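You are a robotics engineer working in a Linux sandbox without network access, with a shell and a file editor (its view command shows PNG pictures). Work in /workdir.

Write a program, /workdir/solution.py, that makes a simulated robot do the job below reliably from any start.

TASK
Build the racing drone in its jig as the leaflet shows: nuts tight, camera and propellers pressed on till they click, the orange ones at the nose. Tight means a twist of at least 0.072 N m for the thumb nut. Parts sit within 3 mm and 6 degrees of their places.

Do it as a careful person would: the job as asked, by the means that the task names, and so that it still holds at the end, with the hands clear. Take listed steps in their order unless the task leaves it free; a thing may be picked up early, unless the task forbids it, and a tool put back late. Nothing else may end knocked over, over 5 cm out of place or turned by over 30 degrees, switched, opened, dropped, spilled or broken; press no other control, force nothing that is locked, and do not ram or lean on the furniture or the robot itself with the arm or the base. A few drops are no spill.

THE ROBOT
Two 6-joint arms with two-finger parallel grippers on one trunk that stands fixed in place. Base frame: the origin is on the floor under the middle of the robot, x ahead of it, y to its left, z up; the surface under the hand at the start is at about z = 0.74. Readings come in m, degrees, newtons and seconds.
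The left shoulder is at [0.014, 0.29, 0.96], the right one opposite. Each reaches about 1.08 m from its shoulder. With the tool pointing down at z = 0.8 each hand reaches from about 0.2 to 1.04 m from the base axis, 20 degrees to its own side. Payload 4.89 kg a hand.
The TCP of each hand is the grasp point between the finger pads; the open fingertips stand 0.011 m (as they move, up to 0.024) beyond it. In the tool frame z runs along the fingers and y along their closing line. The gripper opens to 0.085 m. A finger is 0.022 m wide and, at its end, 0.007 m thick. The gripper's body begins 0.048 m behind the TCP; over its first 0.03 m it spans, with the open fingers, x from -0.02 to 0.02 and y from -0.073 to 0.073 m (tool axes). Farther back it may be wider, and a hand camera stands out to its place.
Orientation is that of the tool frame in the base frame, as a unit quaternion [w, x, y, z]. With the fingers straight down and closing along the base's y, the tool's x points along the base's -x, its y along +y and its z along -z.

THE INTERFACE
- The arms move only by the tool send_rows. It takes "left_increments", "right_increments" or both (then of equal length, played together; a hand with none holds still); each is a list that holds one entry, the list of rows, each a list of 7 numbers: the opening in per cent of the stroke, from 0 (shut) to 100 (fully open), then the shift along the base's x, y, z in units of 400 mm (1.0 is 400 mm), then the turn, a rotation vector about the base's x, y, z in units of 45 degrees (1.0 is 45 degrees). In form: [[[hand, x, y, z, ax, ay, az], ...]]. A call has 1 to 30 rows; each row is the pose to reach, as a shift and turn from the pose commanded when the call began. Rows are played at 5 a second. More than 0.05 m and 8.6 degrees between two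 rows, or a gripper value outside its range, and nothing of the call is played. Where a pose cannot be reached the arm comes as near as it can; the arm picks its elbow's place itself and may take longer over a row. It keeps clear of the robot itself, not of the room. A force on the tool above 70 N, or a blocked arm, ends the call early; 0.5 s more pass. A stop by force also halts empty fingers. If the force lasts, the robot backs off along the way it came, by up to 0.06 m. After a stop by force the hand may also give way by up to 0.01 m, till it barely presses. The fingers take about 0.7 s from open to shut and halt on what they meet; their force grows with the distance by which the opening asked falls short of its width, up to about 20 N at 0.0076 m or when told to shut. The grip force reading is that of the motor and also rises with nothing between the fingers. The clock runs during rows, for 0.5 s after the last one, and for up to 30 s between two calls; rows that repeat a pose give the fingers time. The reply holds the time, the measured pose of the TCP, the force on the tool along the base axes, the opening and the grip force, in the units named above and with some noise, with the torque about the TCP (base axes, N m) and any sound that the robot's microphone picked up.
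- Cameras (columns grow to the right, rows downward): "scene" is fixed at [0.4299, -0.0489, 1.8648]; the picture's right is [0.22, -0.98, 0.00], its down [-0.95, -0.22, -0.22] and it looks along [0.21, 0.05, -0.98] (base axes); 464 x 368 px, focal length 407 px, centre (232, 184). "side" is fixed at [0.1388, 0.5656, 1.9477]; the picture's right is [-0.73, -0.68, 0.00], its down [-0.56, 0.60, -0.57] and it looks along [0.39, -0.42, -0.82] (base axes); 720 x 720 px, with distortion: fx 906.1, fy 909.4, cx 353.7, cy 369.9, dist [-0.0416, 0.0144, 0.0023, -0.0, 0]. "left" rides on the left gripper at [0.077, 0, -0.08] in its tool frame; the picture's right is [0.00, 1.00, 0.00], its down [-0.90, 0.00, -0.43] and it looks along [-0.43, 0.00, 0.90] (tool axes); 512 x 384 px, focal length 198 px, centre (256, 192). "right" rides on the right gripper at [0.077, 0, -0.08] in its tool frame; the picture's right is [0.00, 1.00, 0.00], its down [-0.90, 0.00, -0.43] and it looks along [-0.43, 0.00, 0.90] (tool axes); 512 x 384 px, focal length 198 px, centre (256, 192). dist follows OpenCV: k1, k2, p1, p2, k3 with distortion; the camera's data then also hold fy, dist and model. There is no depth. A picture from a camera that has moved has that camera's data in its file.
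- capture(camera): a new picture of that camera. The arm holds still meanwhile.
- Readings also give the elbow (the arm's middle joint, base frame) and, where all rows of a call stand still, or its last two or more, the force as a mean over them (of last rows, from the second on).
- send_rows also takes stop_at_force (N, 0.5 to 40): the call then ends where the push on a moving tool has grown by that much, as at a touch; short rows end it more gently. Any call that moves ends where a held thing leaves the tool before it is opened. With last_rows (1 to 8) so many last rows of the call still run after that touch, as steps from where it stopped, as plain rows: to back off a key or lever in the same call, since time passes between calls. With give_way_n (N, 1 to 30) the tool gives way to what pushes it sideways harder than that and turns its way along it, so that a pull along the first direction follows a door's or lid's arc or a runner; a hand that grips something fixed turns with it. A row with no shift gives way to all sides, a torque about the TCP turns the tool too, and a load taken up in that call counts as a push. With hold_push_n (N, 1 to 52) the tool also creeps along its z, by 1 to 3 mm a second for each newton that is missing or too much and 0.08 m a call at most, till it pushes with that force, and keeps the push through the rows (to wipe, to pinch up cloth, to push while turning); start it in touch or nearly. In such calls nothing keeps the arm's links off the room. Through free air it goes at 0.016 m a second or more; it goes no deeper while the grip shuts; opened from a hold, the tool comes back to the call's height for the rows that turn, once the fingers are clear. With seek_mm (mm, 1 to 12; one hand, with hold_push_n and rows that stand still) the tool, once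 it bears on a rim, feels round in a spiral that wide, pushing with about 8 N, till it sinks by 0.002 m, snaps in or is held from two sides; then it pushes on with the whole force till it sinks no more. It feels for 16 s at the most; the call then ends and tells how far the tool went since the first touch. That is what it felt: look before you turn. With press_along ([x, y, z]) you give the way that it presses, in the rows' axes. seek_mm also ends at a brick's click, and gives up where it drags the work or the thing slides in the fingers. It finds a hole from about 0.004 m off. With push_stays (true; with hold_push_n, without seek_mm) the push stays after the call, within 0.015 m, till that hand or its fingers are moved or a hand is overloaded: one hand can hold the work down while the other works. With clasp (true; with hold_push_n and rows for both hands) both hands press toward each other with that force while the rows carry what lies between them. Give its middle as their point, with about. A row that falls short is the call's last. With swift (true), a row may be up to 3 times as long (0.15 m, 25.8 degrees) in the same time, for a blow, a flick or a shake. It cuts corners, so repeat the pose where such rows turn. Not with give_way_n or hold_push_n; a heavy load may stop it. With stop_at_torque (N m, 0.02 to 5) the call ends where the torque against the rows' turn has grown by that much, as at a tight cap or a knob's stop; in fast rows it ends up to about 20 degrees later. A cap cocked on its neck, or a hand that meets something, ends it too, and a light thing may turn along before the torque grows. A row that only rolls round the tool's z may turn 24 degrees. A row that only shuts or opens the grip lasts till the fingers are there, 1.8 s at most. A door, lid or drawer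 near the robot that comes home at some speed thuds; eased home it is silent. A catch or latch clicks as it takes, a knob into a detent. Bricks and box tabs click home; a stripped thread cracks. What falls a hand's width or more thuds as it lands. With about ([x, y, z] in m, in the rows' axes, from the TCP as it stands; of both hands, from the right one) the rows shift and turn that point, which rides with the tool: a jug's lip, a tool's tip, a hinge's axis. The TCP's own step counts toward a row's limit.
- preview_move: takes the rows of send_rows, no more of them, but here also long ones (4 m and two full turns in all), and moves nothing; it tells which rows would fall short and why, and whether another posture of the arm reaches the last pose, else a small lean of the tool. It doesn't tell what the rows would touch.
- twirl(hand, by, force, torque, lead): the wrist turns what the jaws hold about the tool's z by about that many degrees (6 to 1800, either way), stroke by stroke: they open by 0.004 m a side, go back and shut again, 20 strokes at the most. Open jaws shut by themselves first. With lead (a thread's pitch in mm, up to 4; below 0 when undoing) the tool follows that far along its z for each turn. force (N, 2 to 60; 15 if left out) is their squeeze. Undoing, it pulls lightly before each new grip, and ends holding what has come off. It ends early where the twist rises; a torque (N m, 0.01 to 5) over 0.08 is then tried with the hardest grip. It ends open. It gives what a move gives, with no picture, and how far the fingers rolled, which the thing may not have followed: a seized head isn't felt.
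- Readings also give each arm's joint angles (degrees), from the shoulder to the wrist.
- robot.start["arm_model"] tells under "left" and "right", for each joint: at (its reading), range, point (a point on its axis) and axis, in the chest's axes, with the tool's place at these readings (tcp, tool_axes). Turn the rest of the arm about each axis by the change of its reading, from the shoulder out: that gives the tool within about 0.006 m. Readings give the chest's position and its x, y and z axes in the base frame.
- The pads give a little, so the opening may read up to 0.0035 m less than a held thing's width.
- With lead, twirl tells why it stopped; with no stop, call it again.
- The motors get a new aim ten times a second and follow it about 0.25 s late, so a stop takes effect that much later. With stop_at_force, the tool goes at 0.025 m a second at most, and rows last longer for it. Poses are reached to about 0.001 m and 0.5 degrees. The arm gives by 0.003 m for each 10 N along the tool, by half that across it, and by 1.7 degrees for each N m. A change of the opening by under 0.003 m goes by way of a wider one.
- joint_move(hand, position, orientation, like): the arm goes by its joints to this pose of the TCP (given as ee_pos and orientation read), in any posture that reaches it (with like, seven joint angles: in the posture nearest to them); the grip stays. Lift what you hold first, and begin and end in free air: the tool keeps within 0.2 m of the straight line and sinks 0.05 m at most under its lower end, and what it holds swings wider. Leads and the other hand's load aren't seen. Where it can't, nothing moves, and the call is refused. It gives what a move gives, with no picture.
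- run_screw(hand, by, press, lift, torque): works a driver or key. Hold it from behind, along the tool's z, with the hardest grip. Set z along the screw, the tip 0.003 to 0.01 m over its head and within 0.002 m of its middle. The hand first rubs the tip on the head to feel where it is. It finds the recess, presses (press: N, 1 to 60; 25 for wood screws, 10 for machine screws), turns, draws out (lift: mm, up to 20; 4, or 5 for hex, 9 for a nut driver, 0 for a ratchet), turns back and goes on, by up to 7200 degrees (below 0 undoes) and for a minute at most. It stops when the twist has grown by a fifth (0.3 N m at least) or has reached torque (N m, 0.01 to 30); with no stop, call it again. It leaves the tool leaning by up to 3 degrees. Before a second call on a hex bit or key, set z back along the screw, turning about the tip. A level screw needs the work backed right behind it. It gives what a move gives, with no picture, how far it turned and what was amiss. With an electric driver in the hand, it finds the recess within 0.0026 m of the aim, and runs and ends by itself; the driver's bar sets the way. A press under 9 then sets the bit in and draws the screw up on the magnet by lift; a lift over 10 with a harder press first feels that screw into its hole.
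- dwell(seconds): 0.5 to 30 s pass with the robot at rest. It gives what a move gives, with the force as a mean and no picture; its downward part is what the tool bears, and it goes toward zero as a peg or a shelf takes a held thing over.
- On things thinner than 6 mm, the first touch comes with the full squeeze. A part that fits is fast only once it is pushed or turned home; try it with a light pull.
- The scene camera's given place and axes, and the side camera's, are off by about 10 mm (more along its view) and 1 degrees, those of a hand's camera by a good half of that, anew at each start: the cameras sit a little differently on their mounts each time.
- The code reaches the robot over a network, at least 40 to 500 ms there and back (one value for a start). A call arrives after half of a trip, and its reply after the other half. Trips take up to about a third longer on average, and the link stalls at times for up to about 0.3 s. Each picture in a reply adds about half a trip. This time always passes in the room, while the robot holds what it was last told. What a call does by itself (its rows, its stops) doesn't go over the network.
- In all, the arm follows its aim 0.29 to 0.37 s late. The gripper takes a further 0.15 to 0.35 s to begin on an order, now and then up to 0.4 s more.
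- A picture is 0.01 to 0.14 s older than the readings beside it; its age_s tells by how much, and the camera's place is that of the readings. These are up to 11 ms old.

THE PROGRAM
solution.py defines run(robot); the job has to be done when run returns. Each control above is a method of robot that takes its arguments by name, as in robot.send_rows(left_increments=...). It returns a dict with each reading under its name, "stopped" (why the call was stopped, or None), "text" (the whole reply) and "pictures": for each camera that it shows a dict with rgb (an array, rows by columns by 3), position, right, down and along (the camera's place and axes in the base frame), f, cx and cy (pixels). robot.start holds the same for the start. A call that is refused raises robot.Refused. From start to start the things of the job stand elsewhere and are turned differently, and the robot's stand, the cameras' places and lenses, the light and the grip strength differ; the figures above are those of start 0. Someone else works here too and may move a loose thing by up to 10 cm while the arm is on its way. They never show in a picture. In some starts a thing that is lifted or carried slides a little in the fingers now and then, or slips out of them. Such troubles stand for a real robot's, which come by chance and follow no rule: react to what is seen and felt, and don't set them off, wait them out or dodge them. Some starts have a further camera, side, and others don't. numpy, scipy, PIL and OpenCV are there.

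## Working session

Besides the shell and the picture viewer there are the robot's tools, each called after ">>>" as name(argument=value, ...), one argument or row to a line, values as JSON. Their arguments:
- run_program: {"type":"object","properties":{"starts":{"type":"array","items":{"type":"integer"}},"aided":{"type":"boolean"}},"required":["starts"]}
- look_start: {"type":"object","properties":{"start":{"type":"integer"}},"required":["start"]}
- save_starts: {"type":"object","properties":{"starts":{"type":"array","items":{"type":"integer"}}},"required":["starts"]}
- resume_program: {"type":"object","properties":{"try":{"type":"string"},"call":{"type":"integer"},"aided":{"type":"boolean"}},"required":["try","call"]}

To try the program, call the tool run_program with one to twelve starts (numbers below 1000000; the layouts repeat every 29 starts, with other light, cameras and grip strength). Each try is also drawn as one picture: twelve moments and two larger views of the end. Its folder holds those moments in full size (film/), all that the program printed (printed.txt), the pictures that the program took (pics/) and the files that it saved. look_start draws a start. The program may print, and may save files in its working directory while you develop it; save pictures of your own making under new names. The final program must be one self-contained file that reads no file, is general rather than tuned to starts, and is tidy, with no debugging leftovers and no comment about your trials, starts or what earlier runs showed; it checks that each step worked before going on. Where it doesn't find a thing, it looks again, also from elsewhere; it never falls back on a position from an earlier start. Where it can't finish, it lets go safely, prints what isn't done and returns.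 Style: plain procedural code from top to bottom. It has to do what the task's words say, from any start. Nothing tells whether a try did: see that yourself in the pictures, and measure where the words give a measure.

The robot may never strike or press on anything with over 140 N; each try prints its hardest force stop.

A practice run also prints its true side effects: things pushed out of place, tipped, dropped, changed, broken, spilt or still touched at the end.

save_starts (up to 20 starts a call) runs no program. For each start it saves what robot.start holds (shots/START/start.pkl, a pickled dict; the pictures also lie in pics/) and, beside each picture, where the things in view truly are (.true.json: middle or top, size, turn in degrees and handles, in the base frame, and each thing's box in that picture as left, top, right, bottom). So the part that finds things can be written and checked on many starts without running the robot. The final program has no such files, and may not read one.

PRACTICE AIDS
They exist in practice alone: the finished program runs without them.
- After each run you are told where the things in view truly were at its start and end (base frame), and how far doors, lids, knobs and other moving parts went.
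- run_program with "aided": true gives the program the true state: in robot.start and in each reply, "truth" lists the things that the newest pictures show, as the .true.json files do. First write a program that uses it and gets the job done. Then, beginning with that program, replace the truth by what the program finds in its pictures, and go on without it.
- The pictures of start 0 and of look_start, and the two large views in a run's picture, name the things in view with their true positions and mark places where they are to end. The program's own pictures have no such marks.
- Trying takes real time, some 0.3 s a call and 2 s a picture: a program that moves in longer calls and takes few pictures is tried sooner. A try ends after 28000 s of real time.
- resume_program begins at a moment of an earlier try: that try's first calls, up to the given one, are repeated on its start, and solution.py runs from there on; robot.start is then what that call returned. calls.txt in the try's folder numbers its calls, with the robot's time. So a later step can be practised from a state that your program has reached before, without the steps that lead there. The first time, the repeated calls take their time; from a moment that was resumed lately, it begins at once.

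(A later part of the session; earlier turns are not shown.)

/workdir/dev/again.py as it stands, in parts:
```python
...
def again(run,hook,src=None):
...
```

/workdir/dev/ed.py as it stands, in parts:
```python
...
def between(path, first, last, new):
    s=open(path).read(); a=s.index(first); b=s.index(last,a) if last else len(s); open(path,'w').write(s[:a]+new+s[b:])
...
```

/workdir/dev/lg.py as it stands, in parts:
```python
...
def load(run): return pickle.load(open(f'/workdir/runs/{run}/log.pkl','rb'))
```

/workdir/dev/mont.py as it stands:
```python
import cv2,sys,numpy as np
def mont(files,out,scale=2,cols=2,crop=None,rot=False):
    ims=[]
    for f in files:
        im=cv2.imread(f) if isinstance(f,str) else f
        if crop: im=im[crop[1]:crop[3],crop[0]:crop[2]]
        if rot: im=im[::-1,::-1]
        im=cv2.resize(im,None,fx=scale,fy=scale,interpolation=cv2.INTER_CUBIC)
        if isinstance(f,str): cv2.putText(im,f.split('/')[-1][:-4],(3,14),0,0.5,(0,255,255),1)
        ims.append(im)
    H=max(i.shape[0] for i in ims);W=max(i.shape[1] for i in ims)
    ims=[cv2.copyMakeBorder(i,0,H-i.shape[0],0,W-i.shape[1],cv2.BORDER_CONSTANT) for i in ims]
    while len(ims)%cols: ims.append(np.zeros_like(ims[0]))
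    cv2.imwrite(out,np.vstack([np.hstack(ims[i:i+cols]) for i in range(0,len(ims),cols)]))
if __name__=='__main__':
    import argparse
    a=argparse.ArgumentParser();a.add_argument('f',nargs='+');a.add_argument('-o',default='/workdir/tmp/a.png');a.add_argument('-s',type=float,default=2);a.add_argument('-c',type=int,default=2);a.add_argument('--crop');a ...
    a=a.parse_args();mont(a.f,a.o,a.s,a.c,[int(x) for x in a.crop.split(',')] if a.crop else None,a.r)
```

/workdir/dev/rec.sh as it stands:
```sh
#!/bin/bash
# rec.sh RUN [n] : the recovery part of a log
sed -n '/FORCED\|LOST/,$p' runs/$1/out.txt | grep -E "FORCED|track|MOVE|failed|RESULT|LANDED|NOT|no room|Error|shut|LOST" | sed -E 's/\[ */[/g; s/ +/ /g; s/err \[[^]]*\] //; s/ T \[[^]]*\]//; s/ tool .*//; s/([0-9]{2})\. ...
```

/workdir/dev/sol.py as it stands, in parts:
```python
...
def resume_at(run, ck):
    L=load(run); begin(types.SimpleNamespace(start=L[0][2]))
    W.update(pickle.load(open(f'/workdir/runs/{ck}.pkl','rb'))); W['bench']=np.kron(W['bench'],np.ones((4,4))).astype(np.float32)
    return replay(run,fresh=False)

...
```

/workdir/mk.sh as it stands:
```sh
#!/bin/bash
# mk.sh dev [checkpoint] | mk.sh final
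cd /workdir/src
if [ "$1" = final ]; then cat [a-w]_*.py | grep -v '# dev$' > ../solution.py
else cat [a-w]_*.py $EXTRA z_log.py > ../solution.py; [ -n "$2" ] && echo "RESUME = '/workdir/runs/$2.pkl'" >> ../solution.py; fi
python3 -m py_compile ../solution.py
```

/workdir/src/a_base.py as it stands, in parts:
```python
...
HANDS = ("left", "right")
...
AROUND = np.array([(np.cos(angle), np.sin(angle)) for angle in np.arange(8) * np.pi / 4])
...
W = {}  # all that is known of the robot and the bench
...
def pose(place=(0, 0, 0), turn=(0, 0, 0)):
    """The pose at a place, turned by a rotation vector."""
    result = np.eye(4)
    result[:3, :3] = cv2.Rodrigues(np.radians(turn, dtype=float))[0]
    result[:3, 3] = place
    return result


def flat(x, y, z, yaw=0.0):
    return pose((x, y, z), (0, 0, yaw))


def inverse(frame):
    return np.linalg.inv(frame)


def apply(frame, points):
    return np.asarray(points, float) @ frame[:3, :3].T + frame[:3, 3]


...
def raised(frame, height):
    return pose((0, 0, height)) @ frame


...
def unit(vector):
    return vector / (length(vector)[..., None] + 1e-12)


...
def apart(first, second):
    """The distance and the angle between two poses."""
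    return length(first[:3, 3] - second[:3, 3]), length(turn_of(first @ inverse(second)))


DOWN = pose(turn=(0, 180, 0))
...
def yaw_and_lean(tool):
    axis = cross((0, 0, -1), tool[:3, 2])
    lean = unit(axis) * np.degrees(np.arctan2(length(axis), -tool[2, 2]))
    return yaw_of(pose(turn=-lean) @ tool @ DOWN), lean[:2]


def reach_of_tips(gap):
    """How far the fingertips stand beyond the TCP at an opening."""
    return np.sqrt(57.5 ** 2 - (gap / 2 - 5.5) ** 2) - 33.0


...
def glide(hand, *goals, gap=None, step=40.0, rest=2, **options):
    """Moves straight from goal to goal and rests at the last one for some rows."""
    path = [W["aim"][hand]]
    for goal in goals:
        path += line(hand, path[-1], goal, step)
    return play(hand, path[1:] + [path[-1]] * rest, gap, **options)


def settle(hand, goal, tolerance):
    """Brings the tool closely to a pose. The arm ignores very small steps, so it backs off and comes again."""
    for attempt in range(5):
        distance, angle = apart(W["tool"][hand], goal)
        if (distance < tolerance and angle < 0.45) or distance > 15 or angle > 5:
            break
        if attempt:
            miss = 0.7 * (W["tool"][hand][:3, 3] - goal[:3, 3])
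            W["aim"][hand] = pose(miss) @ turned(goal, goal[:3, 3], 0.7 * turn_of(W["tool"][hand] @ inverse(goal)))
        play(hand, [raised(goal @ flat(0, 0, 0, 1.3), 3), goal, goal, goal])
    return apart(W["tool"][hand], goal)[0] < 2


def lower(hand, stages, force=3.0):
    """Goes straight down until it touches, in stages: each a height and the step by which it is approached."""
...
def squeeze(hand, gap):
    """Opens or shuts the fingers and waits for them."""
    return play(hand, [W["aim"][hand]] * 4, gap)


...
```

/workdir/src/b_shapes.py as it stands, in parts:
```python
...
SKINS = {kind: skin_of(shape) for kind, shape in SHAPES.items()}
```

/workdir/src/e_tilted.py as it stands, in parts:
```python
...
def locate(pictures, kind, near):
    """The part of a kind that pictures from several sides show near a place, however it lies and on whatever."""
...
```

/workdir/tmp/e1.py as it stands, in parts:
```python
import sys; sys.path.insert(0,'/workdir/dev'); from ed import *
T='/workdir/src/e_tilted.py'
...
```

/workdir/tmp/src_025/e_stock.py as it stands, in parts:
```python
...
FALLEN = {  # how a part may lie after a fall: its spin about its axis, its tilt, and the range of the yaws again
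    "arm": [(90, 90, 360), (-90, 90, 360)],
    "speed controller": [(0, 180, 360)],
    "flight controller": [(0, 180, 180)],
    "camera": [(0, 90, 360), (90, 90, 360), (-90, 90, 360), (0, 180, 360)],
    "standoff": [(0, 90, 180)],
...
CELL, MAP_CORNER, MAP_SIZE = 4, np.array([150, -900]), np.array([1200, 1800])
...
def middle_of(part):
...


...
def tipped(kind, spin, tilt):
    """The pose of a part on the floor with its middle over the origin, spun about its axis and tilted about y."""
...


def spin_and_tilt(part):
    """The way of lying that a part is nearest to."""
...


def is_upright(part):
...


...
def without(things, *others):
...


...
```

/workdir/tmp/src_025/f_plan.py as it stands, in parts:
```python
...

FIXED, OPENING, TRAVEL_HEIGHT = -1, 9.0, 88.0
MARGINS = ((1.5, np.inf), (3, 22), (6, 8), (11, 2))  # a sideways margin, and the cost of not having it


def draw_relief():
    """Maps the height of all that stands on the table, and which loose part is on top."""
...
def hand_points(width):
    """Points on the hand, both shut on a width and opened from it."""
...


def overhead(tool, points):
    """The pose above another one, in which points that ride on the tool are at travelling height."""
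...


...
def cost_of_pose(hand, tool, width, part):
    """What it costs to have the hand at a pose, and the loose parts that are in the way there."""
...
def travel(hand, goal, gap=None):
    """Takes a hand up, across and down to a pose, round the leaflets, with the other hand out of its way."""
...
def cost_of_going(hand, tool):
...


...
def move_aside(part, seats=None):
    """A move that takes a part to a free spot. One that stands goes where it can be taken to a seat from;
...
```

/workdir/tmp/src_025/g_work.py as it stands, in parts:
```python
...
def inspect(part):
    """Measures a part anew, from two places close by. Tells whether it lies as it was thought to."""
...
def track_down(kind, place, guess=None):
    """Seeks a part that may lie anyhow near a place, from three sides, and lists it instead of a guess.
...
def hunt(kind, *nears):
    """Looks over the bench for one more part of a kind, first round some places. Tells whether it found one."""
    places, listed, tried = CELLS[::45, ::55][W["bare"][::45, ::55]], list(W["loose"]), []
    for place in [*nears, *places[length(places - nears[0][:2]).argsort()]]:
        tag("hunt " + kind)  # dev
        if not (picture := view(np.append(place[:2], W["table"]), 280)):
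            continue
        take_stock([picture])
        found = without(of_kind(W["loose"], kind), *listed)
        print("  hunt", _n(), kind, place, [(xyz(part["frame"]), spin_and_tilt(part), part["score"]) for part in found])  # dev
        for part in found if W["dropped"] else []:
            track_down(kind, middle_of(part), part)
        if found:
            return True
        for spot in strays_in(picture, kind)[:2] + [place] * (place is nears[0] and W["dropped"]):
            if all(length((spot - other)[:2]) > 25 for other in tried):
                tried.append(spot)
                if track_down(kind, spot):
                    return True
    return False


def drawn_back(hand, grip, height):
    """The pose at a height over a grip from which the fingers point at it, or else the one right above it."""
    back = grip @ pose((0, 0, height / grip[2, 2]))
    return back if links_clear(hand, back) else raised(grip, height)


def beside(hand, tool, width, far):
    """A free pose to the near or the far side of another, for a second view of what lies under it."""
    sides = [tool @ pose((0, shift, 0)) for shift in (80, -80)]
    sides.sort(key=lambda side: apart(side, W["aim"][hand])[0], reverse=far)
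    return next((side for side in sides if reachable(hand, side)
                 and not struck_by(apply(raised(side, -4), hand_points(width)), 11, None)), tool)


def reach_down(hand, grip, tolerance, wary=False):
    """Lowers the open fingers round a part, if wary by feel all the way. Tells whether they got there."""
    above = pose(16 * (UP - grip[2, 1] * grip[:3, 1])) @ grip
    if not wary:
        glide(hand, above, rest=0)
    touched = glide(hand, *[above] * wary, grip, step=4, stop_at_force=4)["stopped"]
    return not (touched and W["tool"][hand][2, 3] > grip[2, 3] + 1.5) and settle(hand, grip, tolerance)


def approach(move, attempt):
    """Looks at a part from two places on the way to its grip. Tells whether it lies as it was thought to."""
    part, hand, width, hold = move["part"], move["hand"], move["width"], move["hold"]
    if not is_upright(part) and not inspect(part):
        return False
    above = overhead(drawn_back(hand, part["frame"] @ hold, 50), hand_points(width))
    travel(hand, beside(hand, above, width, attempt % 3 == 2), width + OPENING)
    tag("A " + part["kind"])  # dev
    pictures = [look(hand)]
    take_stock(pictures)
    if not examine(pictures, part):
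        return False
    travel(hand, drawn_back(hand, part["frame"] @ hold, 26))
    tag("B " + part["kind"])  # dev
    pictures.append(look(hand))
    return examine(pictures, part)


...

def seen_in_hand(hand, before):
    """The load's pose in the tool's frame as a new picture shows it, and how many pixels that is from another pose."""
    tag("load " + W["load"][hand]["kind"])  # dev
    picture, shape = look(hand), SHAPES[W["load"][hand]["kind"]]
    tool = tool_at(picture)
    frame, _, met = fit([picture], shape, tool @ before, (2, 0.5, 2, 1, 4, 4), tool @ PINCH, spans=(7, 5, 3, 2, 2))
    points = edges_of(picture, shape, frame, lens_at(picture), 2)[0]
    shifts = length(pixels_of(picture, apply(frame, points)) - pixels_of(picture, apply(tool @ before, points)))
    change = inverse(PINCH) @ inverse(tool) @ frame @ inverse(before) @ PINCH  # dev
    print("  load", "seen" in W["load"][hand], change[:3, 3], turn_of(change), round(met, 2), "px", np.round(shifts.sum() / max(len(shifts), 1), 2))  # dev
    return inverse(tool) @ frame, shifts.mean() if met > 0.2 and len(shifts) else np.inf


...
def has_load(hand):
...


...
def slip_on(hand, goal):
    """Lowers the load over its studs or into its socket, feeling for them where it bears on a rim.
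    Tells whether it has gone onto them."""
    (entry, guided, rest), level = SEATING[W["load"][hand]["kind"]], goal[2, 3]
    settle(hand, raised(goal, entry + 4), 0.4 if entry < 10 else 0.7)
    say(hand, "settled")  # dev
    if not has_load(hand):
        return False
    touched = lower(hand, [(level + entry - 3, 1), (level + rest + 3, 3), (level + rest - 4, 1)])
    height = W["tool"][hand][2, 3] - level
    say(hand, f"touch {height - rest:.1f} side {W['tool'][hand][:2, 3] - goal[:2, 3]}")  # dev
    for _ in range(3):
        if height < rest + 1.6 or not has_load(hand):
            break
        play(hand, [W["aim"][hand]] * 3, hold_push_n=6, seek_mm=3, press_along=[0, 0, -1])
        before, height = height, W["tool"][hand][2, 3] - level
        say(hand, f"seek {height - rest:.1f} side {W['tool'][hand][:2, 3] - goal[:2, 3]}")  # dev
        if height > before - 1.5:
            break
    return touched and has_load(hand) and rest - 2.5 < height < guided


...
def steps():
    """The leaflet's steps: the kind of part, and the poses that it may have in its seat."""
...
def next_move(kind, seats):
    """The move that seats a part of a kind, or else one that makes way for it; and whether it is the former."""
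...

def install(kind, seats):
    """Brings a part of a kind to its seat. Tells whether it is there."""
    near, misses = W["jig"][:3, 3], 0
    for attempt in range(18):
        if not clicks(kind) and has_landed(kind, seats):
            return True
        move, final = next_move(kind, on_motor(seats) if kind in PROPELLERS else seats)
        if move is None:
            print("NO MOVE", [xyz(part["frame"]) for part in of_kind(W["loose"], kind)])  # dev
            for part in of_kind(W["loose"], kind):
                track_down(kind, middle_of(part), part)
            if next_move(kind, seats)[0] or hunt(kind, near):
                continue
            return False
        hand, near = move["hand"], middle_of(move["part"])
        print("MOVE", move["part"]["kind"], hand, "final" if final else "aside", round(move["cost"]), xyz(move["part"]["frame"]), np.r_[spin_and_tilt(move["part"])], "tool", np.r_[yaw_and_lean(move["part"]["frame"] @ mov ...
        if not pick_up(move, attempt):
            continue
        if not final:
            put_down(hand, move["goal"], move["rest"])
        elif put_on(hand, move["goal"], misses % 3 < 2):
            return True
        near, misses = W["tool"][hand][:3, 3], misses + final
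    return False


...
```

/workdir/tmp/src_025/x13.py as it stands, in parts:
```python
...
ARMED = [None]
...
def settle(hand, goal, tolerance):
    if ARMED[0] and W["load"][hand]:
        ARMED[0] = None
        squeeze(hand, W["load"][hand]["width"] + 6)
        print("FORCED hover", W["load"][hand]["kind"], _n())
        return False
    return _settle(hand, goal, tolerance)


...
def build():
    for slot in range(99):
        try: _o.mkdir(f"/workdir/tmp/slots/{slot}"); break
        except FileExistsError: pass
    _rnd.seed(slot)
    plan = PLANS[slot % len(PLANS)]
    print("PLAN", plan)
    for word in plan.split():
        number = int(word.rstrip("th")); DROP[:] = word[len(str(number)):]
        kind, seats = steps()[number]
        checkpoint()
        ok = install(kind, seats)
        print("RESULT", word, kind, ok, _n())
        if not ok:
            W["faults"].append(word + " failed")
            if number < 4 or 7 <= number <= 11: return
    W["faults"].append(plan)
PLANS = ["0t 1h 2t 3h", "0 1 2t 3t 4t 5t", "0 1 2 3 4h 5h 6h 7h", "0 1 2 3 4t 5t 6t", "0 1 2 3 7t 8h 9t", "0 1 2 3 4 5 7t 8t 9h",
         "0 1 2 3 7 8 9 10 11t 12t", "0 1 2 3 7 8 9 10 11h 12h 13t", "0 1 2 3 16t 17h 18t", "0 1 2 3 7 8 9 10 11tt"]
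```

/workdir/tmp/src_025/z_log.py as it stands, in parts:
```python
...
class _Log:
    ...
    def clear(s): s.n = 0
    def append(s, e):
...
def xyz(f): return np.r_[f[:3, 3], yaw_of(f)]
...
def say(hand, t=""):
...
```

```bash
cd /workdir; cat > tmp/e2.py <<'EOF'
import sys; sys.path.insert(0,'/workdir/dev'); from ed import *
sub(A,'''    """Brings the tool closely to a pose. The arm ignores very small steps, so it backs off and comes again."""''',
'''    """Brings the tool closely to a pose near by. The arm ignores very small steps, so it backs off and comes again.
    Gives the distance that is left."""''')
sub(A,'''    return apart(W["tool"][hand], goal)[0] < 2
''','''    return apart(W["tool"][hand], goal)[0]
''')
sub(G,'and settle(hand, grip, tolerance)\n','and settle(hand, grip, tolerance) < 2\n')
sub(G,'''    settle(hand, raised(goal, entry + 4), 0.4 if entry < 10 else 0.7)
    say(hand, "settled")  # dev
    if not has_load(hand):''','''    miss = settle(hand, raised(goal, entry + 4), 0.4 if entry < 10 else 0.7)
    say(hand, "settled")  # dev
    if miss > 4 or not has_load(hand):''')
between(G,'def drawn_back(','def beside(','''def drawn_back(move, height):
    """The pose at a height over a grip from which the fingers point at it, or else the one right above it."""
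    grip = move["part"]["frame"] @ move["hold"]
    back = grip @ pose((0, 0, height / grip[2, 2]))
    return back if cost_of_pose(move["hand"], back, move["width"], move["part"])[0] < 100 else raised(grip, height)


''')
sub(G,'''    part, hand, width, hold = move["part"], move["hand"], move["width"], move["hold"]
    if not is_upright(part) and not inspect(part):''','''    part, hand, width = move["part"], move["hand"], move["width"]
    if not is_upright(part) and not inspect(part):''')
sub(G,'drawn_back(hand, part["frame"] @ hold, 50)','drawn_back(move, 50)')
sub(G,'drawn_back(hand, part["frame"] @ hold, 26)','drawn_back(move, 26)')
open(F,'a').write('''

def share_buried(points):
    """The share of some points that lie lower than the top of something fixed."""
    cells = tuple(np.rint(points[:, :2] - MAP_CORNER).astype(int).T)
    return ((W["heights"][cells] > points[:, 2] - W["table"] + 2) & (W["owners"][cells] == FIXED)).mean()


def presses_on(part):
    """The ways to set the shut fingertips on top of a part: a cost and the tool's pose."""
    skin, ways = apply(part["frame"], SKINS[part["kind"]]), []
    top = skin[skin[:, 2] > skin[:, 2].max() - 1.5]
    for yaw, x, y in product(range(0, 360, 30), range(-18, 19, 3), range(-12, 13, 3)):
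        tips = flat(*top.mean(0), yaw) @ flat(x, y, reach_of_tips(0))
        if (np.abs(apply(inverse(tips), top)[:, :2]) < (8, 4)).all(1).mean() > 0.2:
            ways.append((np.hypot(x, y), tips @ DOWN))
    return ways


def best_drag(part):
    """The cheapest way to draw a part out of a tight place under the fingertips, or None."""
    skin, outward = apply(part["frame"], SKINS[part["kind"]]), unit((middle_of(part) - W["jig"][:3, 3])[:2])
    presses = [(cost + cost_of_going(hand, tool), hand, tool) for cost, tool in presses_on(part) for hand in HANDS
               if cost_of_pose(hand, tool, SHUT, part)[0] < 100]
    best = {"cost": 150}
    for way in AROUND:
        shifts = np.linspace((0, 0, 0), (*30 * way, 0), 7)
        buried = np.array([share_buried(skin + shift) for shift in shifts])
        for cost, hand, tool in presses if buried.max() < buried[0] + 0.1 else []:
            cost += 20 * buried.sum() - 15 * way @ outward + 25 * sum(way @ old > 0.9 for old in part.get("drags", []))
            if cost < best["cost"]:
                cost += max(cost_of_pose(hand, pose(shift) @ tool, SHUT, part)[0] for shift in shifts)
            if cost < best["cost"]:
                best = {"cost": cost, "part": part, "hand": hand, "tool": tool, "way": way, "shift": shifts[-1]}
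    return best if "part" in best else None
''')
sub(F,'FIXED, OPENING, TRAVEL_HEIGHT = -1, 9.0, 88.0\n','FIXED, OPENING, TRAVEL_HEIGHT = -1, 9.0, 88.0\nSHUT = -OPENING  # the width at which the opened fingers still meet\n')
sub(F,'best = {"cost": 150}','best = {"cost": 120}')
sub(G,'''def seen_in_hand(''','''def drag_out(drag):
    """Draws a part along under the shut fingertips, with a light touch, and finds it again."""
    part, hand, tool = drag["part"], drag["hand"], drag["tool"]
    print("DRAG", part["kind"], hand, round(drag["cost"]), middle_of(part) - W["jig"][:3, 3], xyz(tool) - xyz(W["jig"]), drag["way"])  # dev
    part["drags"] = [*part.get("drags", []), drag["way"]]
    above = overhead(raised(tool, 10), hand_points(SHUT))
    if travel(hand, above, 0) and settle(hand, above, 0.9) < 2:
        touched = lower(hand, [(tool[2, 3] + 5, 4), (tool[2, 3] - 4, 1)], 2.5)
        say(hand, f"drag touch {W['tool'][hand][2, 3] - tool[2, 3]:.1f}")  # dev
        if touched and W["tool"][hand][2, 3] < tool[2, 3] + 4:
            pressed = raised(W["aim"][hand], -1.2)
            glide(hand, pressed, pose(drag["shift"]) @ pressed, step=3, stop_at_force=8)
            say(hand, f"dragged {W['tool'][hand][:3, 3] - tool[:3, 3]}")  # dev
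        glide(hand, raised(W["aim"][hand], 50), step=10, rest=0)
    track_down(part["kind"], middle_of(part) + drag["shift"], part)


def seen_in_hand(''')
sub(G,'''def install(kind, seats):''','''def next_drag():
    """A drag for a part that has fallen where the fingers do not get round it, or None."""
    draw_relief()
    stuck = [part for part in W["loose"] if part.get("awkward") and len(part.get("drags", [])) < 4
             and (len(part.get("failures", [])) > 2 + len(part.get("drags", [])) or not move_aside(part))]
    return next(filter(None, map(best_drag, stuck)), None)


def install(kind, seats):''')
sub(G,'''            return True
        move, final = next_move(''','''            return True
        if drag := next_drag():
            drag_out(drag)
            continue
        move, final = next_move(''')
EOF
python3 tmp/e2.py; ./mk.sh dev; for s in 5 7 9; do ls runs/025_start$s/*.pkl | tr '\n' ' '; echo; dev/rec.sh 025_start$s 100 | tail -12; done
```

```text
runs/025_start5/ck105.pkl runs/025_start5/ck122.pkl runs/025_start5/ck143.pkl runs/025_start5/ck166.pkl runs/025_start5/ck184.pkl runs/025_start5/ck205.pkl runs/025_start5/ck260.pkl runs/025_start5/ck48.pkl runs/025_start5/ck66.pkl runs/025_start5/ck86.pkl 
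 #235 t=454 r=1 shut: F [0.3 -0.7 -0.3] gap 39.9
MOVE top plate right final 0 [420 -66 740 0.] [0 0]
 #250 t=480 r=1 shut: F [0.2 -0.6 -0.4] gap 40.2
RESULT 11t top plate True 260
MOVE nut right final 11 [725 -381 739 0. ] [0 0]
 #267 t=511 r=2 shut: F [-0.3 -0.5 0.3] gap 13.9
FORCED travel nut [33 33 113 ] 270
 #270 t=516 r=5 LOST: F [-0.4 0.6 0.1] gap 19.7
 track 280 nut 3 [55 -33 15] -> [52 -26 29] (0, 90) tilt 70 score 0.41 met 0.41 True True
MOVE nut right final 11 [697 -434 739 5. ] [0 0]
 #289 t=561 r=2 shut: F [0.3 1.1 -0.3] gap 13.8
RESULT 12t nut True 311
runs/025_start7/ck100.pkl runs/025_start7/ck119.pkl runs/025_start7/ck137.pkl runs/025_start7/ck176.pkl runs/025_start7/ck193.pkl runs/025_start7/ck212.pkl runs/025_start7/ck253.pkl runs/025_start7/ck297.pkl runs/025_start7/ck48.pkl 
 #285 t=474 r=2 shut: F [0.3 -0.7 0.4] gap 11.3
RESULT 8t standoff True 297
MOVE standoff left aside 50 [413 118 745 65] [0 90]
 #309 t=527 r=1 shut: F [-0.6 -0.7 0.8] gap 11.1
MOVE standoff left final 8 [484 46 739 60 ] [0 0]
 #324 t=556 r=2 shut: F [-0.9 0.4 -0.2] gap 11.3
FORCED hover standoff 329
 #329 t=561 r=2 NOT ON: F [-0.5 0. -0.1] gap 17.3
 #329 t=561 r=2 LOST: F [-0.5 0. -0.1] gap 17.3
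 track 340 standoff 3 [-36 -38 22 ] -> [-33 -34 44] (0, 0) tilt 0 score 0.70 met 0.70 True True
 LANDED
RESULT 9h standoff True 340
runs/025_start9/ck110.pkl runs/025_start9/ck129.pkl runs/025_start9/ck171.pkl runs/025_start9/ck195.pkl runs/025_start9/ck237.pkl runs/025_start9/ck48.pkl runs/025_start9/ck65.pkl runs/025_start9/ck88.pkl 
MOVE camera left final 2 [576 110 740 0. ] [0 0]
 #224 t=392 r=1 shut: F [-0.5 -0.5 -0.7] gap 18.9
RESULT 6h camera True 237
MOVE standoff right final 10 [481 -197 739 0. ] [0 0]
 #245 t=427 r=2 shut: F [-0.7 -0.7 0.1] gap 12.1
FORCED hover standoff 250
 #250 t=434 r=3 NOT ON: F [-0.8 0.4 0.6] gap 17.7
 #250 t=434 r=3 LOST: F [-0.8 0.4 0.6] gap 17.7
 track 260 standoff 3 [13 35 13] -> [11 35 33] (0, 90) tilt 109 score 0.74 met 0.74 True True
MOVE standoff right final 11 [576 -111 739 -5. ] [0 0]
 #270 t=492 r=1 shut: F [-1.4 0.5 -0.4] gap 12.1
RESULT 7h standoff True 281
```

```bash
cd /workdir; dev/rec.sh 025_start7 100 | grep -A4 "FORCED.*standoff" | head -12; cat > tmp/t50.py <<'EOF'
import sys; sys.path.insert(0,'/workdir/dev')
from sol import *
import sol
for run,ck,n,kind,near in (('025_start5','ck260',280,'nut',(55,-33)),('025_start9','ck237',260,'standoff',(13,35)),('025_start7','ck253',None,'standoff',None)):
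    P=resume_at(run,f'{run}/{ck}'); W['dropped']=True
    if n:
        pics=[p for p in P if p['n']<=n][-3:]
        part=locate(pics,kind,W['jig'][:2,3]+near); W['loose'].append(part)
    W['aim']=dict(W['tool'])
    t=time.time(); d=next_drag()
    for p in W['loose']:
        if p.get('awkward'): print(p['kind'],middle_of(p)-W['jig'][:3,3],p['frame'][:3,2])
    print(run,round(time.time()-t,1), d and (d['hand'],d['cost'],xyz(d['tool'])-xyz(W['jig']),yaw_and_lean(d['tool']),d['way']))
    if not d:
        for p in W['loose']:
            if p.get('awkward'):
                skin=apply(p['frame'],SKINS[p['kind']])
                print(len(presses_on(p)), sum(cost_of_pose('right',t,SHUT,p)[0]<100 for c,t in presses_on(p)))
                for way in AROUND: print(way,np.array([share_buried(skin+s) for s in np.linspace((0,0,0),(*30*way,0),7)]))
EOF
python3 tmp/t50.py
```

```text
FORCED travel standoff [34 34 132 ] 224
 #224 t=360 r=4 LOST: F [0.2 0.3 0.4] gap 18.2
 track 234 standoff 3 [30 -37 13] -> [25 -29 36] (0, 90) tilt 90 score 0.82 met 0.82 True True
MOVE standoff right final 9 [524 -6. 739 30 ] [0 0]
 #241 t=392 r=1 shut: F [0.6 -0.6 0.1] gap 10.9
--
FORCED travel standoff [-70 27 132 ] 266
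 #266 t=433 r=1 LOST: F [-0.9 0.2 -0.3] gap 17.6
 track 277 standoff 3 [-247 111 5.82] -> [-247 111 5.82] (0, 90) tilt 90 score 0.86 met 0.99 False False
MOVE standoff right final 24 [942 -256 739 -5. ] [0 0]
 #285 t=474 r=2 shut: F [0.3 -0.7 0.4] gap 11.3
--
nut [ 52.45 -26.9   29.87] [ 0.94 -0.08  0.33]
025_start5 8.1 ('right', np.float64(5.6611150465649125), array([ 62.09, -27.16,  61.88,  -0.14]), (np.float64(0.0), array([ 0., -0.])), array([ 0.71, -0.71]))
standoff [12.01 35.41 33.34] [-0.95  0.08 -0.29]
025_start9 7.6 ('left', np.float64(3.847429502196391), array([16.85, 37.45, 66.68,  0.01]), (np.float64(0.0), array([ 0., -0.])), array([0., 1.]))
standoff [ 25.9  -29.44  36.71] [ 0.13  0.99 -0.  ]
025_start7 7.1 ('right', np.float64(15.172711073942452), array([ 19.47, -43.83,  66.24,  -0.04]), (np.float64(29.999999999999996), array([ 0., -0.])), array([ 0.71, -0.71]))
```

```bash
cd /workdir; cat > tmp/t51.py <<'EOF'
import sys,glob,pickle,re,time,types
src=sys.argv[1]
exec(''.join(open(f).read() for f in sorted(glob.glob(src+'/[a-w]_*.py'))))
np.set_printoptions(suppress=True,linewidth=190,precision=0)
seen={}
for d in sorted(glob.glob('runs/01[349]_*')+glob.glob('runs/02[345]_*')):
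    cks=sorted(glob.glob(d+'/ck*.pkl'),key=lambda f:int(re.findall(r'ck(\d+)',f)[0]))
    if cks: seen[int(d.split('start')[1])%29]=cks[0]
for L in sorted(seen):
    W.clear(); W.update(pickle.load(open(seen[L],'rb'))); W['bench']=np.kron(W['bench'],np.ones((4,4))).astype(np.float32)
    out=[]; t=time.time()
    for kind,seats in steps()[len(W['built']):]:
        for a in range(6):
            move,final=next_move(kind,seats)
            if move is None: out.append('NONE:'+kind); break
            W['loose']=without(W['loose'],move['part']); W['aim'][move['hand']]=move['goal']@move['hold']
            if move['cost']>60 or not final: out.append(f"{move['part']['kind'][:5]}{'' if final else '>'}{move['cost']:.0f}")
            if final: W['built'].append({'kind':kind,'frame':move['goal']}); break
            W['loose'].append({'kind':move['part']['kind'],'frame':move['rest']})
    print(L,' '.join(out),flush=True)
EOF
(python3 tmp/t51.py tmp/src_025 > tmp/o1.txt 2>&1 &); python3 tmp/t51.py src > tmp/o2.txt 2>&1; sleep 3; paste -d'|' tmp/o1.txt tmp/o2.txt | cut -c1-200
```

```text
0 arm>36 camer>33 nut>22 nut>17|0 arm>36 camer>33 nut>19 nut>17
1 stand>3 fligh>20 nut>19 nut>19|1 stand>3 fligh>20 nut>19 nut>19
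2 |2 
3 stand>51 nut>35|3 stand>53 nut>35
4 stand>5|4 stand>5
5 |5 
6 stand>3 stand>35 nut>18 nut>18|6 stand>3 stand>35 nut>18 nut>18
7 stand>3 stand>4 nut>37 nut>20|7 stand>3 stand>4 nut>37 nut>20
8 stand>3|8 stand>3
9 nut>21 nut>34|9 nut>21 nut>34
10 stand>5 nut>36|10 stand>5 nut>34 nut>25
11 stand>4 stand>2|11 stand>4 stand>2
12 stand>5 stand>2 nut>18|12 stand>5 stand>2 nut>18
13 stand>5|13 stand>5
14 stand>4|14 stand>4
15 stand>3 nut>21|15 stand>3 nut>21
16 nut>17|16 nut>17
17 arm>16 nut>20|17 arm>16 nut>20
18 stand>3 stand>34 nut>18 nut>17|18 stand>3 stand>34 nut>18 nut>17
19 stand>5 arm>36 stand>36 nut>18 nut>36|19 stand>5 arm>36 stand>36 nut>18 nut>36
20 stand>3 nut>36|20 stand>3 nut>36
21 stand>3 nut>49|21 stand>3 nut>49
22 |22 
23 stand>6 camer>78 stand>59 nut>20 nut>34 nut>18|23 stand>6 camer>78 stand>59 nut>20 nut>34 nut>18
24 stand>3 top p>37|24 stand>3 top p>37
25 stand>3 nut>33 nut>18|25 stand>3 nut>33 nut>18
26 nut>18|26 nut>18
27 stand>3 arm>63 nut>34|27 stand>3 arm>63 nut>34
28 stand>1 nut>18|28 stand>1 nut>18
```

```bash
cd /workdir; cat > tmp/t52.py <<'EOF'
import sys,glob,pickle,re,time,types
src=sys.argv[1]
exec(''.join(open(f).read() for f in sorted(glob.glob(src+'/[a-w]_*.py'))))
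W.update(pickle.load(open('runs/025_start5/ck260.pkl','rb'))); W['bench']=np.kron(W['bench'],np.ones((4,4))).astype(np.float32)
base=list(W['loose'])
for kind,ways in FALLEN.items():
    for spin,tilt,_ in ways:
        out=[]
        for (x,y),yaw in product(((-180,30),(0,190),(150,-150)),(0,70,160,250)):
            part={'kind':kind,'frame':W['jig']@flat(x,y,0,yaw)@tipped(kind,spin,tilt)}
            W['loose']=[part]; draw_relief(); m=move_aside(part)
            out.append('--' if not m else f"{m['cost']:.0f}"+('' if spin_and_tilt({'kind':kind,'frame':m['rest']})[1]!=tilt else '*'))
        print(kind[:6],spin,tilt,' '.join(out),flush=True)
EOF
(python3 tmp/t52.py tmp/src_025 > tmp/o1.txt 2>&1 &); python3 tmp/t52.py src > tmp/o2.txt 2>&1; sleep 3; paste -d'|' tmp/o1.txt tmp/o2.txt | cut -c1-200;  grep -n "hunt\|track\|FORCED\|MOVE\|stock\|RESULT" runs/025_start3/out.txt | sed -E 's/\[ */[/g; s/ +/ /g; s/ tool .*//' | cut -c1-260 | tail -22
```

```text
Still running in the background as job /tmp/bash_jobs.1000/1305b18710cb (pid 2743).
```

```bash
cd /workdir; paste -d'|' tmp/o1.txt tmp/o2.txt | cut -c1-200; kill -- -$(cat /tmp/bash_jobs.1000/1305b18710cb/pid); pkill -f t52.py;  grep -n "hunt\|track\|FORCED\|MOVE\|stock\|RESULT" runs/025_start3/out.txt | sed -E 's/\[ */[/g; s/ +/ /g; s/ tool .*//' | cut -c1-260 | tail -22
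```

```text
arm 90 90 11 4 5 72 20 7 4 8 25* 27* 42* 26*|arm 90 90 16 4 5 74 20 8 4 8 25* 27* 42* 26*
arm -90 90 12 18* 4 6 12 8 5 6 41* 32* 17* 23*|arm -90 90 17 18* 4 6 12 8 5 6 41* 32* 17* 23*
speed  0 180 6* 4* 97 87 6* 90 105 6* 10* 34* 13* 24*|speed  0 180 6* 4* 97 87 6* 91 5* 6* 10* 34* 13* 24*
flight 0 180 6* 4* 99 87 6* 90 105 4* -- 31* 31* 31*|flight 0 180 6* 4* 99 87 6* 91 4* 4* -- 31* 31* 31*
camera 0 90 26 22 22 21 34 22 20 22 37* 38* 38* 38*|camera 0 90 29 28 22 21 34 23 23 22 37* 38* 38* 38*
camera 90 90 26 22 22 21 34 22 20 22 34* 37* 34* 37*|camera 90 90 29 28 22 21 34 23 23 22 34* 37* 34* 37*
camera -90 90 26 22 22 21 34 22 20 22 34* 36* 35* 36*|camera -90 90 29 28 24 21 34 23 23 22 34* 36* 35* 36*
26:MOVE arm left final 4 [882.36 505.7 740. -146.67] [0 0]
35:RESULT 2 arm True 111
37:MOVE arm left final 15 [960.86 484.65 740. -94.48] [0 0]
46:RESULT 3 arm True 135
48:MOVE standoff right final 10 [600.12 -244.41 739.8 -5. ] [0 0]
55:FORCED travel standoff [-4.08 -77.94 132.7 ] 146
57: hunt 149 standoff [685.94 15.76 850. ] [(array([660.48, -72.76, 747.6 , 5. ]), (0, 0), np.float64(0.7441305750345131))]
58: track 156 standoff 3 [-6.25 -92.76 22.5 ] -> [-6.22 -91.82 22.5 ] (0, 0) tilt 0 score 0.65 met 0.97 False True
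59:MOVE standoff right aside 1 [660.51 -71.82 747.6 35.05] [0 0]
64:MOVE standoff right final 8 [524. -2. 739.8 30. ] [0 0]
75:RESULT 7t standoff True 194
77:MOVE standoff right final 11 [649.11 -349.61 750.29 -5. ] [0 0]
85:FORCED hover standoff 208
89: hunt 211 standoff [631.58 53.98 842.5 ] [(array([632.51, 45.67, 747.6 , 0. ]), (0, 0), np.float64(0.3396062796456473))]
90: track 219 standoff 3 [-34.22 25.67 22.5 ] -> [-33.92 35.34 45.51] (0, 0) tilt 2 score 0.61 met 0.61 True True
92:RESULT 8h standoff True 219
94:MOVE standoff right final 23 [672.35 -431.05 739.8 0. ] [0 0]
101:FORCED travel standoff [-30.55 -71.34 134.2 ] 232
103: hunt 235 standoff [671.41 -433.51 833.51] [(array([671.88, -431.82, 739.8 , 0. ]), (0, 0), np.float64(0.9593220080359507))]
104: track 239 standoff 2 [5.15 -451.81 14.7 ] -> [5.01 -451.76 14.7 ] (0, 0) tilt 0 score 0.76 met 1.00 False False
105:MOVE standoff right final 19 [671.74 -431.77 739.8 -173.72] [0 0]
116:RESULT 9t standoff True 259
```

```bash
cd /workdir; python3 - <<'EOF'
import sys; sys.path.insert(0,'/workdir/dev'); from ed import *
X='/workdir/src/x13.py'
sub(X,'''        ARMED[0] = None
        squeeze(hand, W["load"][hand]["width"] + 6)''','''        if ARMED[0] == "s":
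            rel = np.sign((goal[:3, 3] - W["jig"][:3, 3])[:2]); d = [_rnd.uniform(-22, -10), _rnd.uniform(-4, 4)]; _rnd.shuffle(d)
            glide(hand, pose((*(rel * d), 0)) @ W["aim"][hand])
        ARMED[0] = None
        squeeze(hand, W["load"][hand]["width"] + 6)''')
sub(X,'word.rstrip("th")','word.rstrip("ths")')
between(X,'PLANS = [',None,'''PLANS = ["0 1 2 3 4 5 7s 8s 9s 10s", "0 1 2 3 4 5 6 7s 8t 9s 10s", "0 1 2 3 4 5 7s 8s 9 10 11t 12s 13s", "0 1 2 3 4 5 7 8 9 10s 11t 12s 13s 14t",
         "0 1t 2 3h 4t 5t 6t 7s", "0 1 2 3 7 8 9 10 11h 12s 13s 16t 17h"]
''')
EOF
rm -rf tmp/slots; mkdir tmp/slots; EXTRA=x13.py ./mk.sh dev
```

```text
(no output)
```

>>> run_program(
  starts=[2,5,8,13,14,22],
  aided=true,
)

```text
start 2: the program ran to its end; ended at 1137 s after 526 calls; force stops 0; side effects: none; picture: runs/026_start2/film.png
truly, at the start (base frame, m): motor arm middle [0.589, 0.17, 0.757], turned -76.0 degrees; motor arm middle [0.448, 0.253, 0.757], turned 36.0 degrees; motor arm middle [0.474, 0.122, 0.757], turned 90.0 degrees; motor arm middle [0.698, 0.207, 0.757], turned 178.0 degrees; speed controller middle [0.427, -0.047, 0.744], turned 110.0 degrees; flight controller middle [0.715, 0.27, 0.744], turned 58.0 degrees; standoff middle [0.415, -0.296, 0.755], turned 154.0 degrees; standoff middle [0.466, -0.286, 0.755], turned 125.0 degrees; standoff middle [0.747, -0.485, 0.755], turned -37.0 degrees; standoff middle [0.797, -0.281, 0.755], turned 155.0 degrees; top plate middle [0.47, -0.525, 0.745], turned -96.0 degrees; push-on propeller middle [0.521, -0.357, 0.748], turned -14.0 degrees; push-on propeller middle [0.629, -0.336, 0.748], turned -86.0 degrees; push-on propeller middle [0.561, -0.201, 0.748],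 turned -2.0 degrees; push-on propeller middle [0.695, -0.286, 0.748], turned -97.0 degrees; thumb nut middle [0.696, -0.409, 0.745], turned 56.0 degrees
truly, at the end (base frame, m): motor arm middle [0.561, -0.133, 0.782], turned -136.0 degrees; motor arm middle [0.671, -0.134, 0.782], turned -44.0 degrees; motor arm middle [0.671, -0.025, 0.782], turned 47.0 degrees; motor arm middle [0.563, -0.026, 0.782], turned 136.0 degrees; speed controller middle [0.627, -0.08, 0.775], turned -91.0 degrees; flight controller middle [0.617, -0.08, 0.784], turned -91.0 degrees; standoff middle [0.651, -0.046, 0.786], turned 151.0 degrees; standoff middle [0.582, -0.113, 0.786], turned 79.0 degrees; standoff middle [0.651, -0.115, 0.786], turned 126.0 degrees; standoff middle [0.583, -0.046, 0.786], turned 159.0 degrees; top plate middle [0.618, -0.08, 0.806], turned -91.0 degrees; push-on propeller middle [0.521, -0.357, 0.748], turned -14.0 degrees; push-on propeller middle [0.629, -0.336, 0.748], turned -86.0 degrees; push-on propeller middle [0.425, -0.241, 0.748], turned -43.0 degrees; push-on propeller middle [0.695, -0.286, 0.748], turned -97.0 degrees; thumb nut middle [0.582, -0.113, 0.809], turned -76.0 degrees
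MB 396 real 2517 cpu 38 Not done: 0 1 2 3 4 5 7 8 9 10s 11t 12s 13s 14t

start 5: the program ran to its end; ended at 1113 s after 511 calls; force stops 0; side effects: none; picture: runs/026_start5/film.png
truly, at the start (base frame, m): motor arm middle [0.442, 0.158, 0.757], turned -52.0 degrees; motor arm middle [0.512, 0.368, 0.757], turned -174.0 degrees; motor arm middle [0.592, 0.169, 0.757], turned 97.0 degrees; motor arm middle [0.679, 0.221, 0.757], turned 122.0 degrees; speed controller middle [0.737, 0.349, 0.744], turned 48.0 degrees; flight controller middle [0.408, 0.314, 0.744], turned -94.0 degrees; standoff middle [0.798, 0.096, 0.755], turned -140.0 degrees; standoff middle [0.66, -0.474, 0.755], turned -53.0 degrees; standoff middle [0.747, -0.486, 0.755], turned -21.0 degrees; standoff middle [0.882, -0.374, 0.755], turned 83.0 degrees; top plate middle [0.411, -0.388, 0.745], turned 69.0 degrees; push-on propeller middle [0.468, -0.234, 0.748], turned -31.0 degrees; push-on propeller middle [0.649, -0.278, 0.748], turned -98.0 degrees; push-on propeller middle [0.583, -0.274, 0.748], turned -74.0 degrees; push-on propeller middle [0.709, -0.28, 0.748], turned -97.0 degrees; thumb nut middle [0.725, -0.382, 0.745], turned 117.0 degrees
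truly, at the end (base frame, m): motor arm middle [0.672, -0.083, 0.782], turned -43.0 degrees; motor arm middle [0.562, 0.024, 0.782], turned 135.0 degrees; motor arm middle [0.671, 0.025, 0.782], turned 44.0 degrees; motor arm middle [0.562, -0.084, 0.782], turned -136.0 degrees; speed controller middle [0.627, -0.029, 0.775], turned -90.0 degrees; flight controller middle [0.617, -0.029, 0.784], turned -90.0 degrees; standoff middle [0.651, -0.063, 0.786], turned -97.0 degrees; standoff middle [0.583, 0.004, 0.786], turned -51.0 degrees; standoff middle [0.583, -0.064, 0.786], turned -18.0 degrees; standoff middle [0.65, 0.005, 0.786], turned 69.0 degrees; top plate middle [0.616, -0.03, 0.806], turned 90.0 degrees; push-on propeller middle [0.468, -0.234, 0.748], turned -31.0 degrees; push-on propeller middle [0.649, -0.278, 0.748], turned -98.0 degrees; push-on propeller middle [0.583, -0.274, 0.748], turned -74.0 degrees; push-on propeller middle [0.709, -0.28, 0.748], turned -97.0 degrees; thumb nut middle [0.65, 0.005, 0.809], turned 18.0 degrees
MB 407 real 2089 cpu 67 Not done: 0 1 2 3 4 5 7s 8s 9 10 11t 12s 13s

start 8: the program ran to its end; ended at 758 s after 440 calls; force stops 0; side effects: none; picture: runs/026_start8/film.png
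truly, at the start (base frame, m): motor arm middle [0.63, 0.223, 0.757], turned 122.0 degrees; motor arm middle [0.531, 0.337, 0.757], turned 173.0 degrees; motor arm middle [0.797, 0.352, 0.757], turned -133.0 degrees; motor arm middle [0.712, 0.215, 0.757], turned 88.0 degrees; speed controller middle [0.399, 0.228, 0.744], turned 107.0 degrees; flight controller middle [0.522, 0.099, 0.744], turned 142.0 degrees; standoff middle [0.445, -0.083, 0.755], turned -58.0 degrees; standoff middle [0.757, -0.503, 0.755], turned 121.0 degrees; standoff middle [0.688, -0.167, 0.763], turned -144.0 degrees; standoff middle [0.62, -0.392, 0.755], turned 124.0 degrees; top plate middle [0.493, -0.487, 0.745], turned 113.0 degrees; push-on propeller middle [0.396, -0.165, 0.748], turned -54.0 degrees; push-on propeller middle [0.631, -0.268, 0.748], turned -90.0 degrees; push-on propeller middle [0.568, -0.273, 0.748], turned -113.0 degrees; push-on propeller middle [0.695, -0.309, 0.748], turned -97.0 degrees; thumb nut middle [0.662, -0.429, 0.745], turned -61.0 degrees
truly, at the end (base frame, m): motor arm middle [0.562, -0.025, 0.782], turned 136.0 degrees; motor arm middle [0.671, -0.025, 0.782], turned 46.0 degrees; motor arm middle [0.563, -0.134, 0.782], turned -135.0 degrees; motor arm middle [0.672, -0.134, 0.782], turned -45.0 degrees; speed controller middle [0.628, -0.08, 0.775], turned -90.0 degrees; flight controller middle [0.618, -0.08, 0.784], turned -90.0 degrees; standoff middle [0.651, -0.046, 0.786], turned -50.0 degrees; standoff middle [0.757, -0.503, 0.755], turned 121.0 degrees; standoff middle [0.472, -0.05, 0.755], turned 51.0 degrees; standoff middle [0.62, -0.392, 0.755], turned 124.0 degrees; top plate middle [0.493, -0.487, 0.745], turned 113.0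 degrees; push-on propeller middle [0.396, -0.165, 0.748], turned -54.0 degrees; push-on propeller middle [0.631, -0.268, 0.748], turned -90.0 degrees; push-on propeller middle [0.568, -0.273, 0.748], turned -113.0 degrees; push-on propeller middle [0.695, -0.309, 0.748], turned -97.0 degrees; thumb nut middle [0.662, -0.429, 0.745], turned -61.0 degrees
MB 421 real 932 cpu 37 Not done: 0 1t 2 3h 4t 5t 6t 7s

start 13: the program ran to its end; ended at 906 s after 472 calls; force stops 0; side effects: none; picture: runs/026_start13/film.png
truly, at the start (base frame, m): motor arm middle [0.679, 0.206, 0.757], turned -106.0 degrees; motor arm middle [0.437, 0.273, 0.757], turned -10.0 degrees; motor arm middle [0.677, 0.37, 0.757], turned -1.0 degrees; motor arm middle [0.826, 0.157, 0.757], turned 99.0 degrees; speed controller middle [0.49, 0.092, 0.744], turned -52.0 degrees; flight controller middle [0.874, 0.267, 0.744], turned 149.0 degrees; standoff middle [0.571, -0.017, 0.755], turned -68.0 degrees; standoff middle [0.632, -0.006, 0.763], turned -166.0 degrees; standoff middle [0.557, -0.116, 0.755], turned 76.0 degrees; standoff middle [0.592, -0.483, 0.765], turned -117.0 degrees; top plate middle [0.58, -0.488, 0.745], turned 34.0 degrees; push-on propeller middle [0.626, -0.239, 0.748], turned -77.0 degrees; push-on propeller middle [0.741, -0.241, 0.748], turned -98.0 degrees; push-on propeller middle [0.692, -0.269, 0.748], turned -89.0 degrees; push-on propeller middle [0.802, -0.273, 0.748], turned -77.0 degrees; thumb nut middle [0.799, -0.376, 0.745], turned -110.0 degrees
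truly, at the end (base frame, m): motor arm middle [0.664, -0.086, 0.782], turned -133.0 degrees; motor arm middle [0.773, -0.083, 0.782], turned -43.0 degrees; motor arm middle [0.662, 0.024, 0.782], turned 135.0 degrees; motor arm middle [0.771, 0.025, 0.782], turned 45.0 degrees; speed controller middle [0.727, -0.03, 0.775], turned -90.0 degrees; flight controller middle [0.717, -0.03, 0.784], turned -90.0 degrees; standoff middle [0.751, -0.063, 0.786], turned -66.0 degrees; standoff middle [0.75, 0.005, 0.786], turned -155.0 degrees; standoff middle [0.682, 0.004, 0.786], turned 37.0 degrees; standoff middle [0.683, -0.064, 0.786], turned -174.0 degrees; top plate middle [0.58, -0.488, 0.745], turned 34.0 degrees; push-on propeller middle [0.626, -0.239, 0.748], turned -77.0 degrees; push-on propeller middle [0.741, -0.241, 0.748], turned -98.0 degrees; push-on propeller middle [0.692, -0.269, 0.748], turned -89.0 degrees; push-on propeller middle [0.802, -0.273, 0.748], turned -77.0 degrees; thumb nut middle [0.799, -0.376, 0.745], turned -110.0 degrees
MB 406 real 1193 cpu 42 Not done: 0 1 2 3 4 5 6 7s 8t 9s 10s

start 14: the program ran to its end; ended at 935 s after 440 calls; force stops 0; side effects: none; picture: runs/026_start14/film.png
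truly, at the start (base frame, m): motor arm middle [0.652, 0.242, 0.757], turned -27.0 degrees; motor arm middle [0.371, 0.129, 0.757], turned -13.0 degrees; motor arm middle [0.74, 0.426, 0.757], turned -177.0 degrees; motor arm middle [0.796, 0.177, 0.757], turned 88.0 degrees; speed controller middle [0.878, 0.388, 0.744], turned 139.0 degrees; flight controller middle [0.533, 0.342, 0.744], turned -107.0 degrees; standoff middle [0.533, -0.281, 0.755], turned -175.0 degrees; standoff middle [0.707, -0.063, 0.763], turned 28.0 degrees; standoff middle [0.602, -0.308, 0.755], turned -82.0 degrees; standoff middle [0.71, -0.11, 0.755], turned -160.0 degrees; top plate middle [0.482, -0.155, 0.745], turned 162.0 degrees; push-on propeller middle [0.603, -0.178, 0.748], turned -83.0 degrees; push-on propeller middle [0.704, -0.23, 0.748], turned -85.0 degrees; push-on propeller middle [0.653, -0.172, 0.748], turned -99.0 degrees; push-on propeller middle [0.752, -0.225, 0.748], turned -95.0 degrees; thumb nut middle [0.864, -0.234, 0.745], turned -97.0 degrees
truly, at the end (base frame, m): motor arm middle [0.612, 0.075, 0.782], turned 135.0 degrees; motor arm middle [0.721, -0.034, 0.782], turned -45.0 degrees; motor arm middle [0.612, -0.035, 0.782], turned -135.0 degrees; motor arm middle [0.721, 0.074, 0.782], turned 45.0 degrees; speed controller middle [0.677, 0.02, 0.775], turned -90.0 degrees; flight controller middle [0.667, 0.019, 0.784], turned -90.0 degrees; standoff middle [0.632, 0.054, 0.786], turned -170.0 degrees; standoff middle [0.701, 0.054, 0.786], turned 54.0 degrees; standoff middle [0.639, 0.019, 0.781], turned 10.0 degrees; standoff middle [0.632, -0.015, 0.786], turned 143.0 degrees; top plate middle [0.482, -0.155, 0.745], turned 162.0 degrees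; push-on propeller middle [0.603, -0.178, 0.748], turned -83.0 degrees; push-on propeller middle [0.704, -0.23, 0.748], turned -85.0 degrees; push-on propeller middle [0.653, -0.172, 0.748], turned -99.0 degrees; push-on propeller middle [0.752, -0.225, 0.748], turned -95.0 degrees; thumb nut middle [0.864, -0.234, 0.745], turned -97.0 degrees
MB 429 real 1303 cpu 275 Not done: 10s failed

start 22: the program ran to its end; ended at 1246 s after 591 calls; force stops 0; side effects: none; picture: runs/026_start22/film.png
truly, at the start (base frame, m): motor arm middle [0.619, 0.384, 0.757], turned -33.0 degrees; motor arm middle [0.801, 0.462, 0.757], turned -177.0 degrees; motor arm middle [0.616, 0.254, 0.757], turned 64.0 degrees; motor arm middle [0.895, 0.365, 0.757], turned -130.0 degrees; speed controller middle [0.473, 0.049, 0.744], turned -4.0 degrees; flight controller middle [0.818, 0.189, 0.744], turned -168.0 degrees; standoff middle [0.659, -0.38, 0.755], turned -96.0 degrees; standoff middle [0.825, -0.425, 0.755], turned 86.0 degrees; standoff middle [0.847, -0.019, 0.755], turned -93.0 degrees; standoff middle [0.844, -0.072, 0.755], turned 26.0 degrees; top plate middle [0.463, -0.291, 0.745], turned 52.0 degrees; push-on propeller middle [0.576, -0.219, 0.748], turned 91.0 degrees; push-on propeller middle [0.691, -0.213, 0.748], turned -83.0 degrees; push-on propeller middle [0.648, -0.198, 0.748], turned -89.0 degrees; push-on propeller middle [0.75, -0.177, 0.748], turned -100.0 degrees; thumb nut middle [0.613, -0.241, 0.745], turned 123.0 degrees
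truly, at the end (base frame, m): motor arm middle [0.721, -0.035, 0.782], turned -45.0 degrees; motor arm middle [0.613, 0.075, 0.782], turned 134.0 degrees; motor arm middle [0.721, 0.075, 0.782], turned 45.0 degrees; motor arm middle [0.612, -0.034, 0.782], turned -136.0 degrees; speed controller middle [0.473, 0.049, 0.744], turned -4.0 degrees; flight controller middle [0.818, 0.189, 0.744], turned -168.0 degrees; standoff middle [0.701, 0.055, 0.786], turned -97.0 degrees; standoff middle [0.701, -0.014, 0.786], turned 98.0 degrees; standoff middle [0.632, 0.054, 0.786], turned -87.0 degrees; standoff middle [0.633, -0.014, 0.786], turned 24.0 degrees; top plate middle [0.666, 0.02, 0.806], turned 90.0 degrees; push-on propeller middle [0.576, -0.219, 0.748], turned 91.0 degrees; push-on propeller middle [0.755, 0.108, 0.799], turned -135.0 degrees; push-on propeller middle [0.648, -0.198, 0.748], turned -89.0 degrees; push-on propeller middle [0.755, -0.069, 0.799], turned -45.0 degrees; thumb nut middle [0.527, -0.006, 0.745], turned 105.0 degrees
MB 377 real 1865 cpu 47 Not done: 0 1 2 3 7 8 9 10 11h 12s 13s 16t 17h
```

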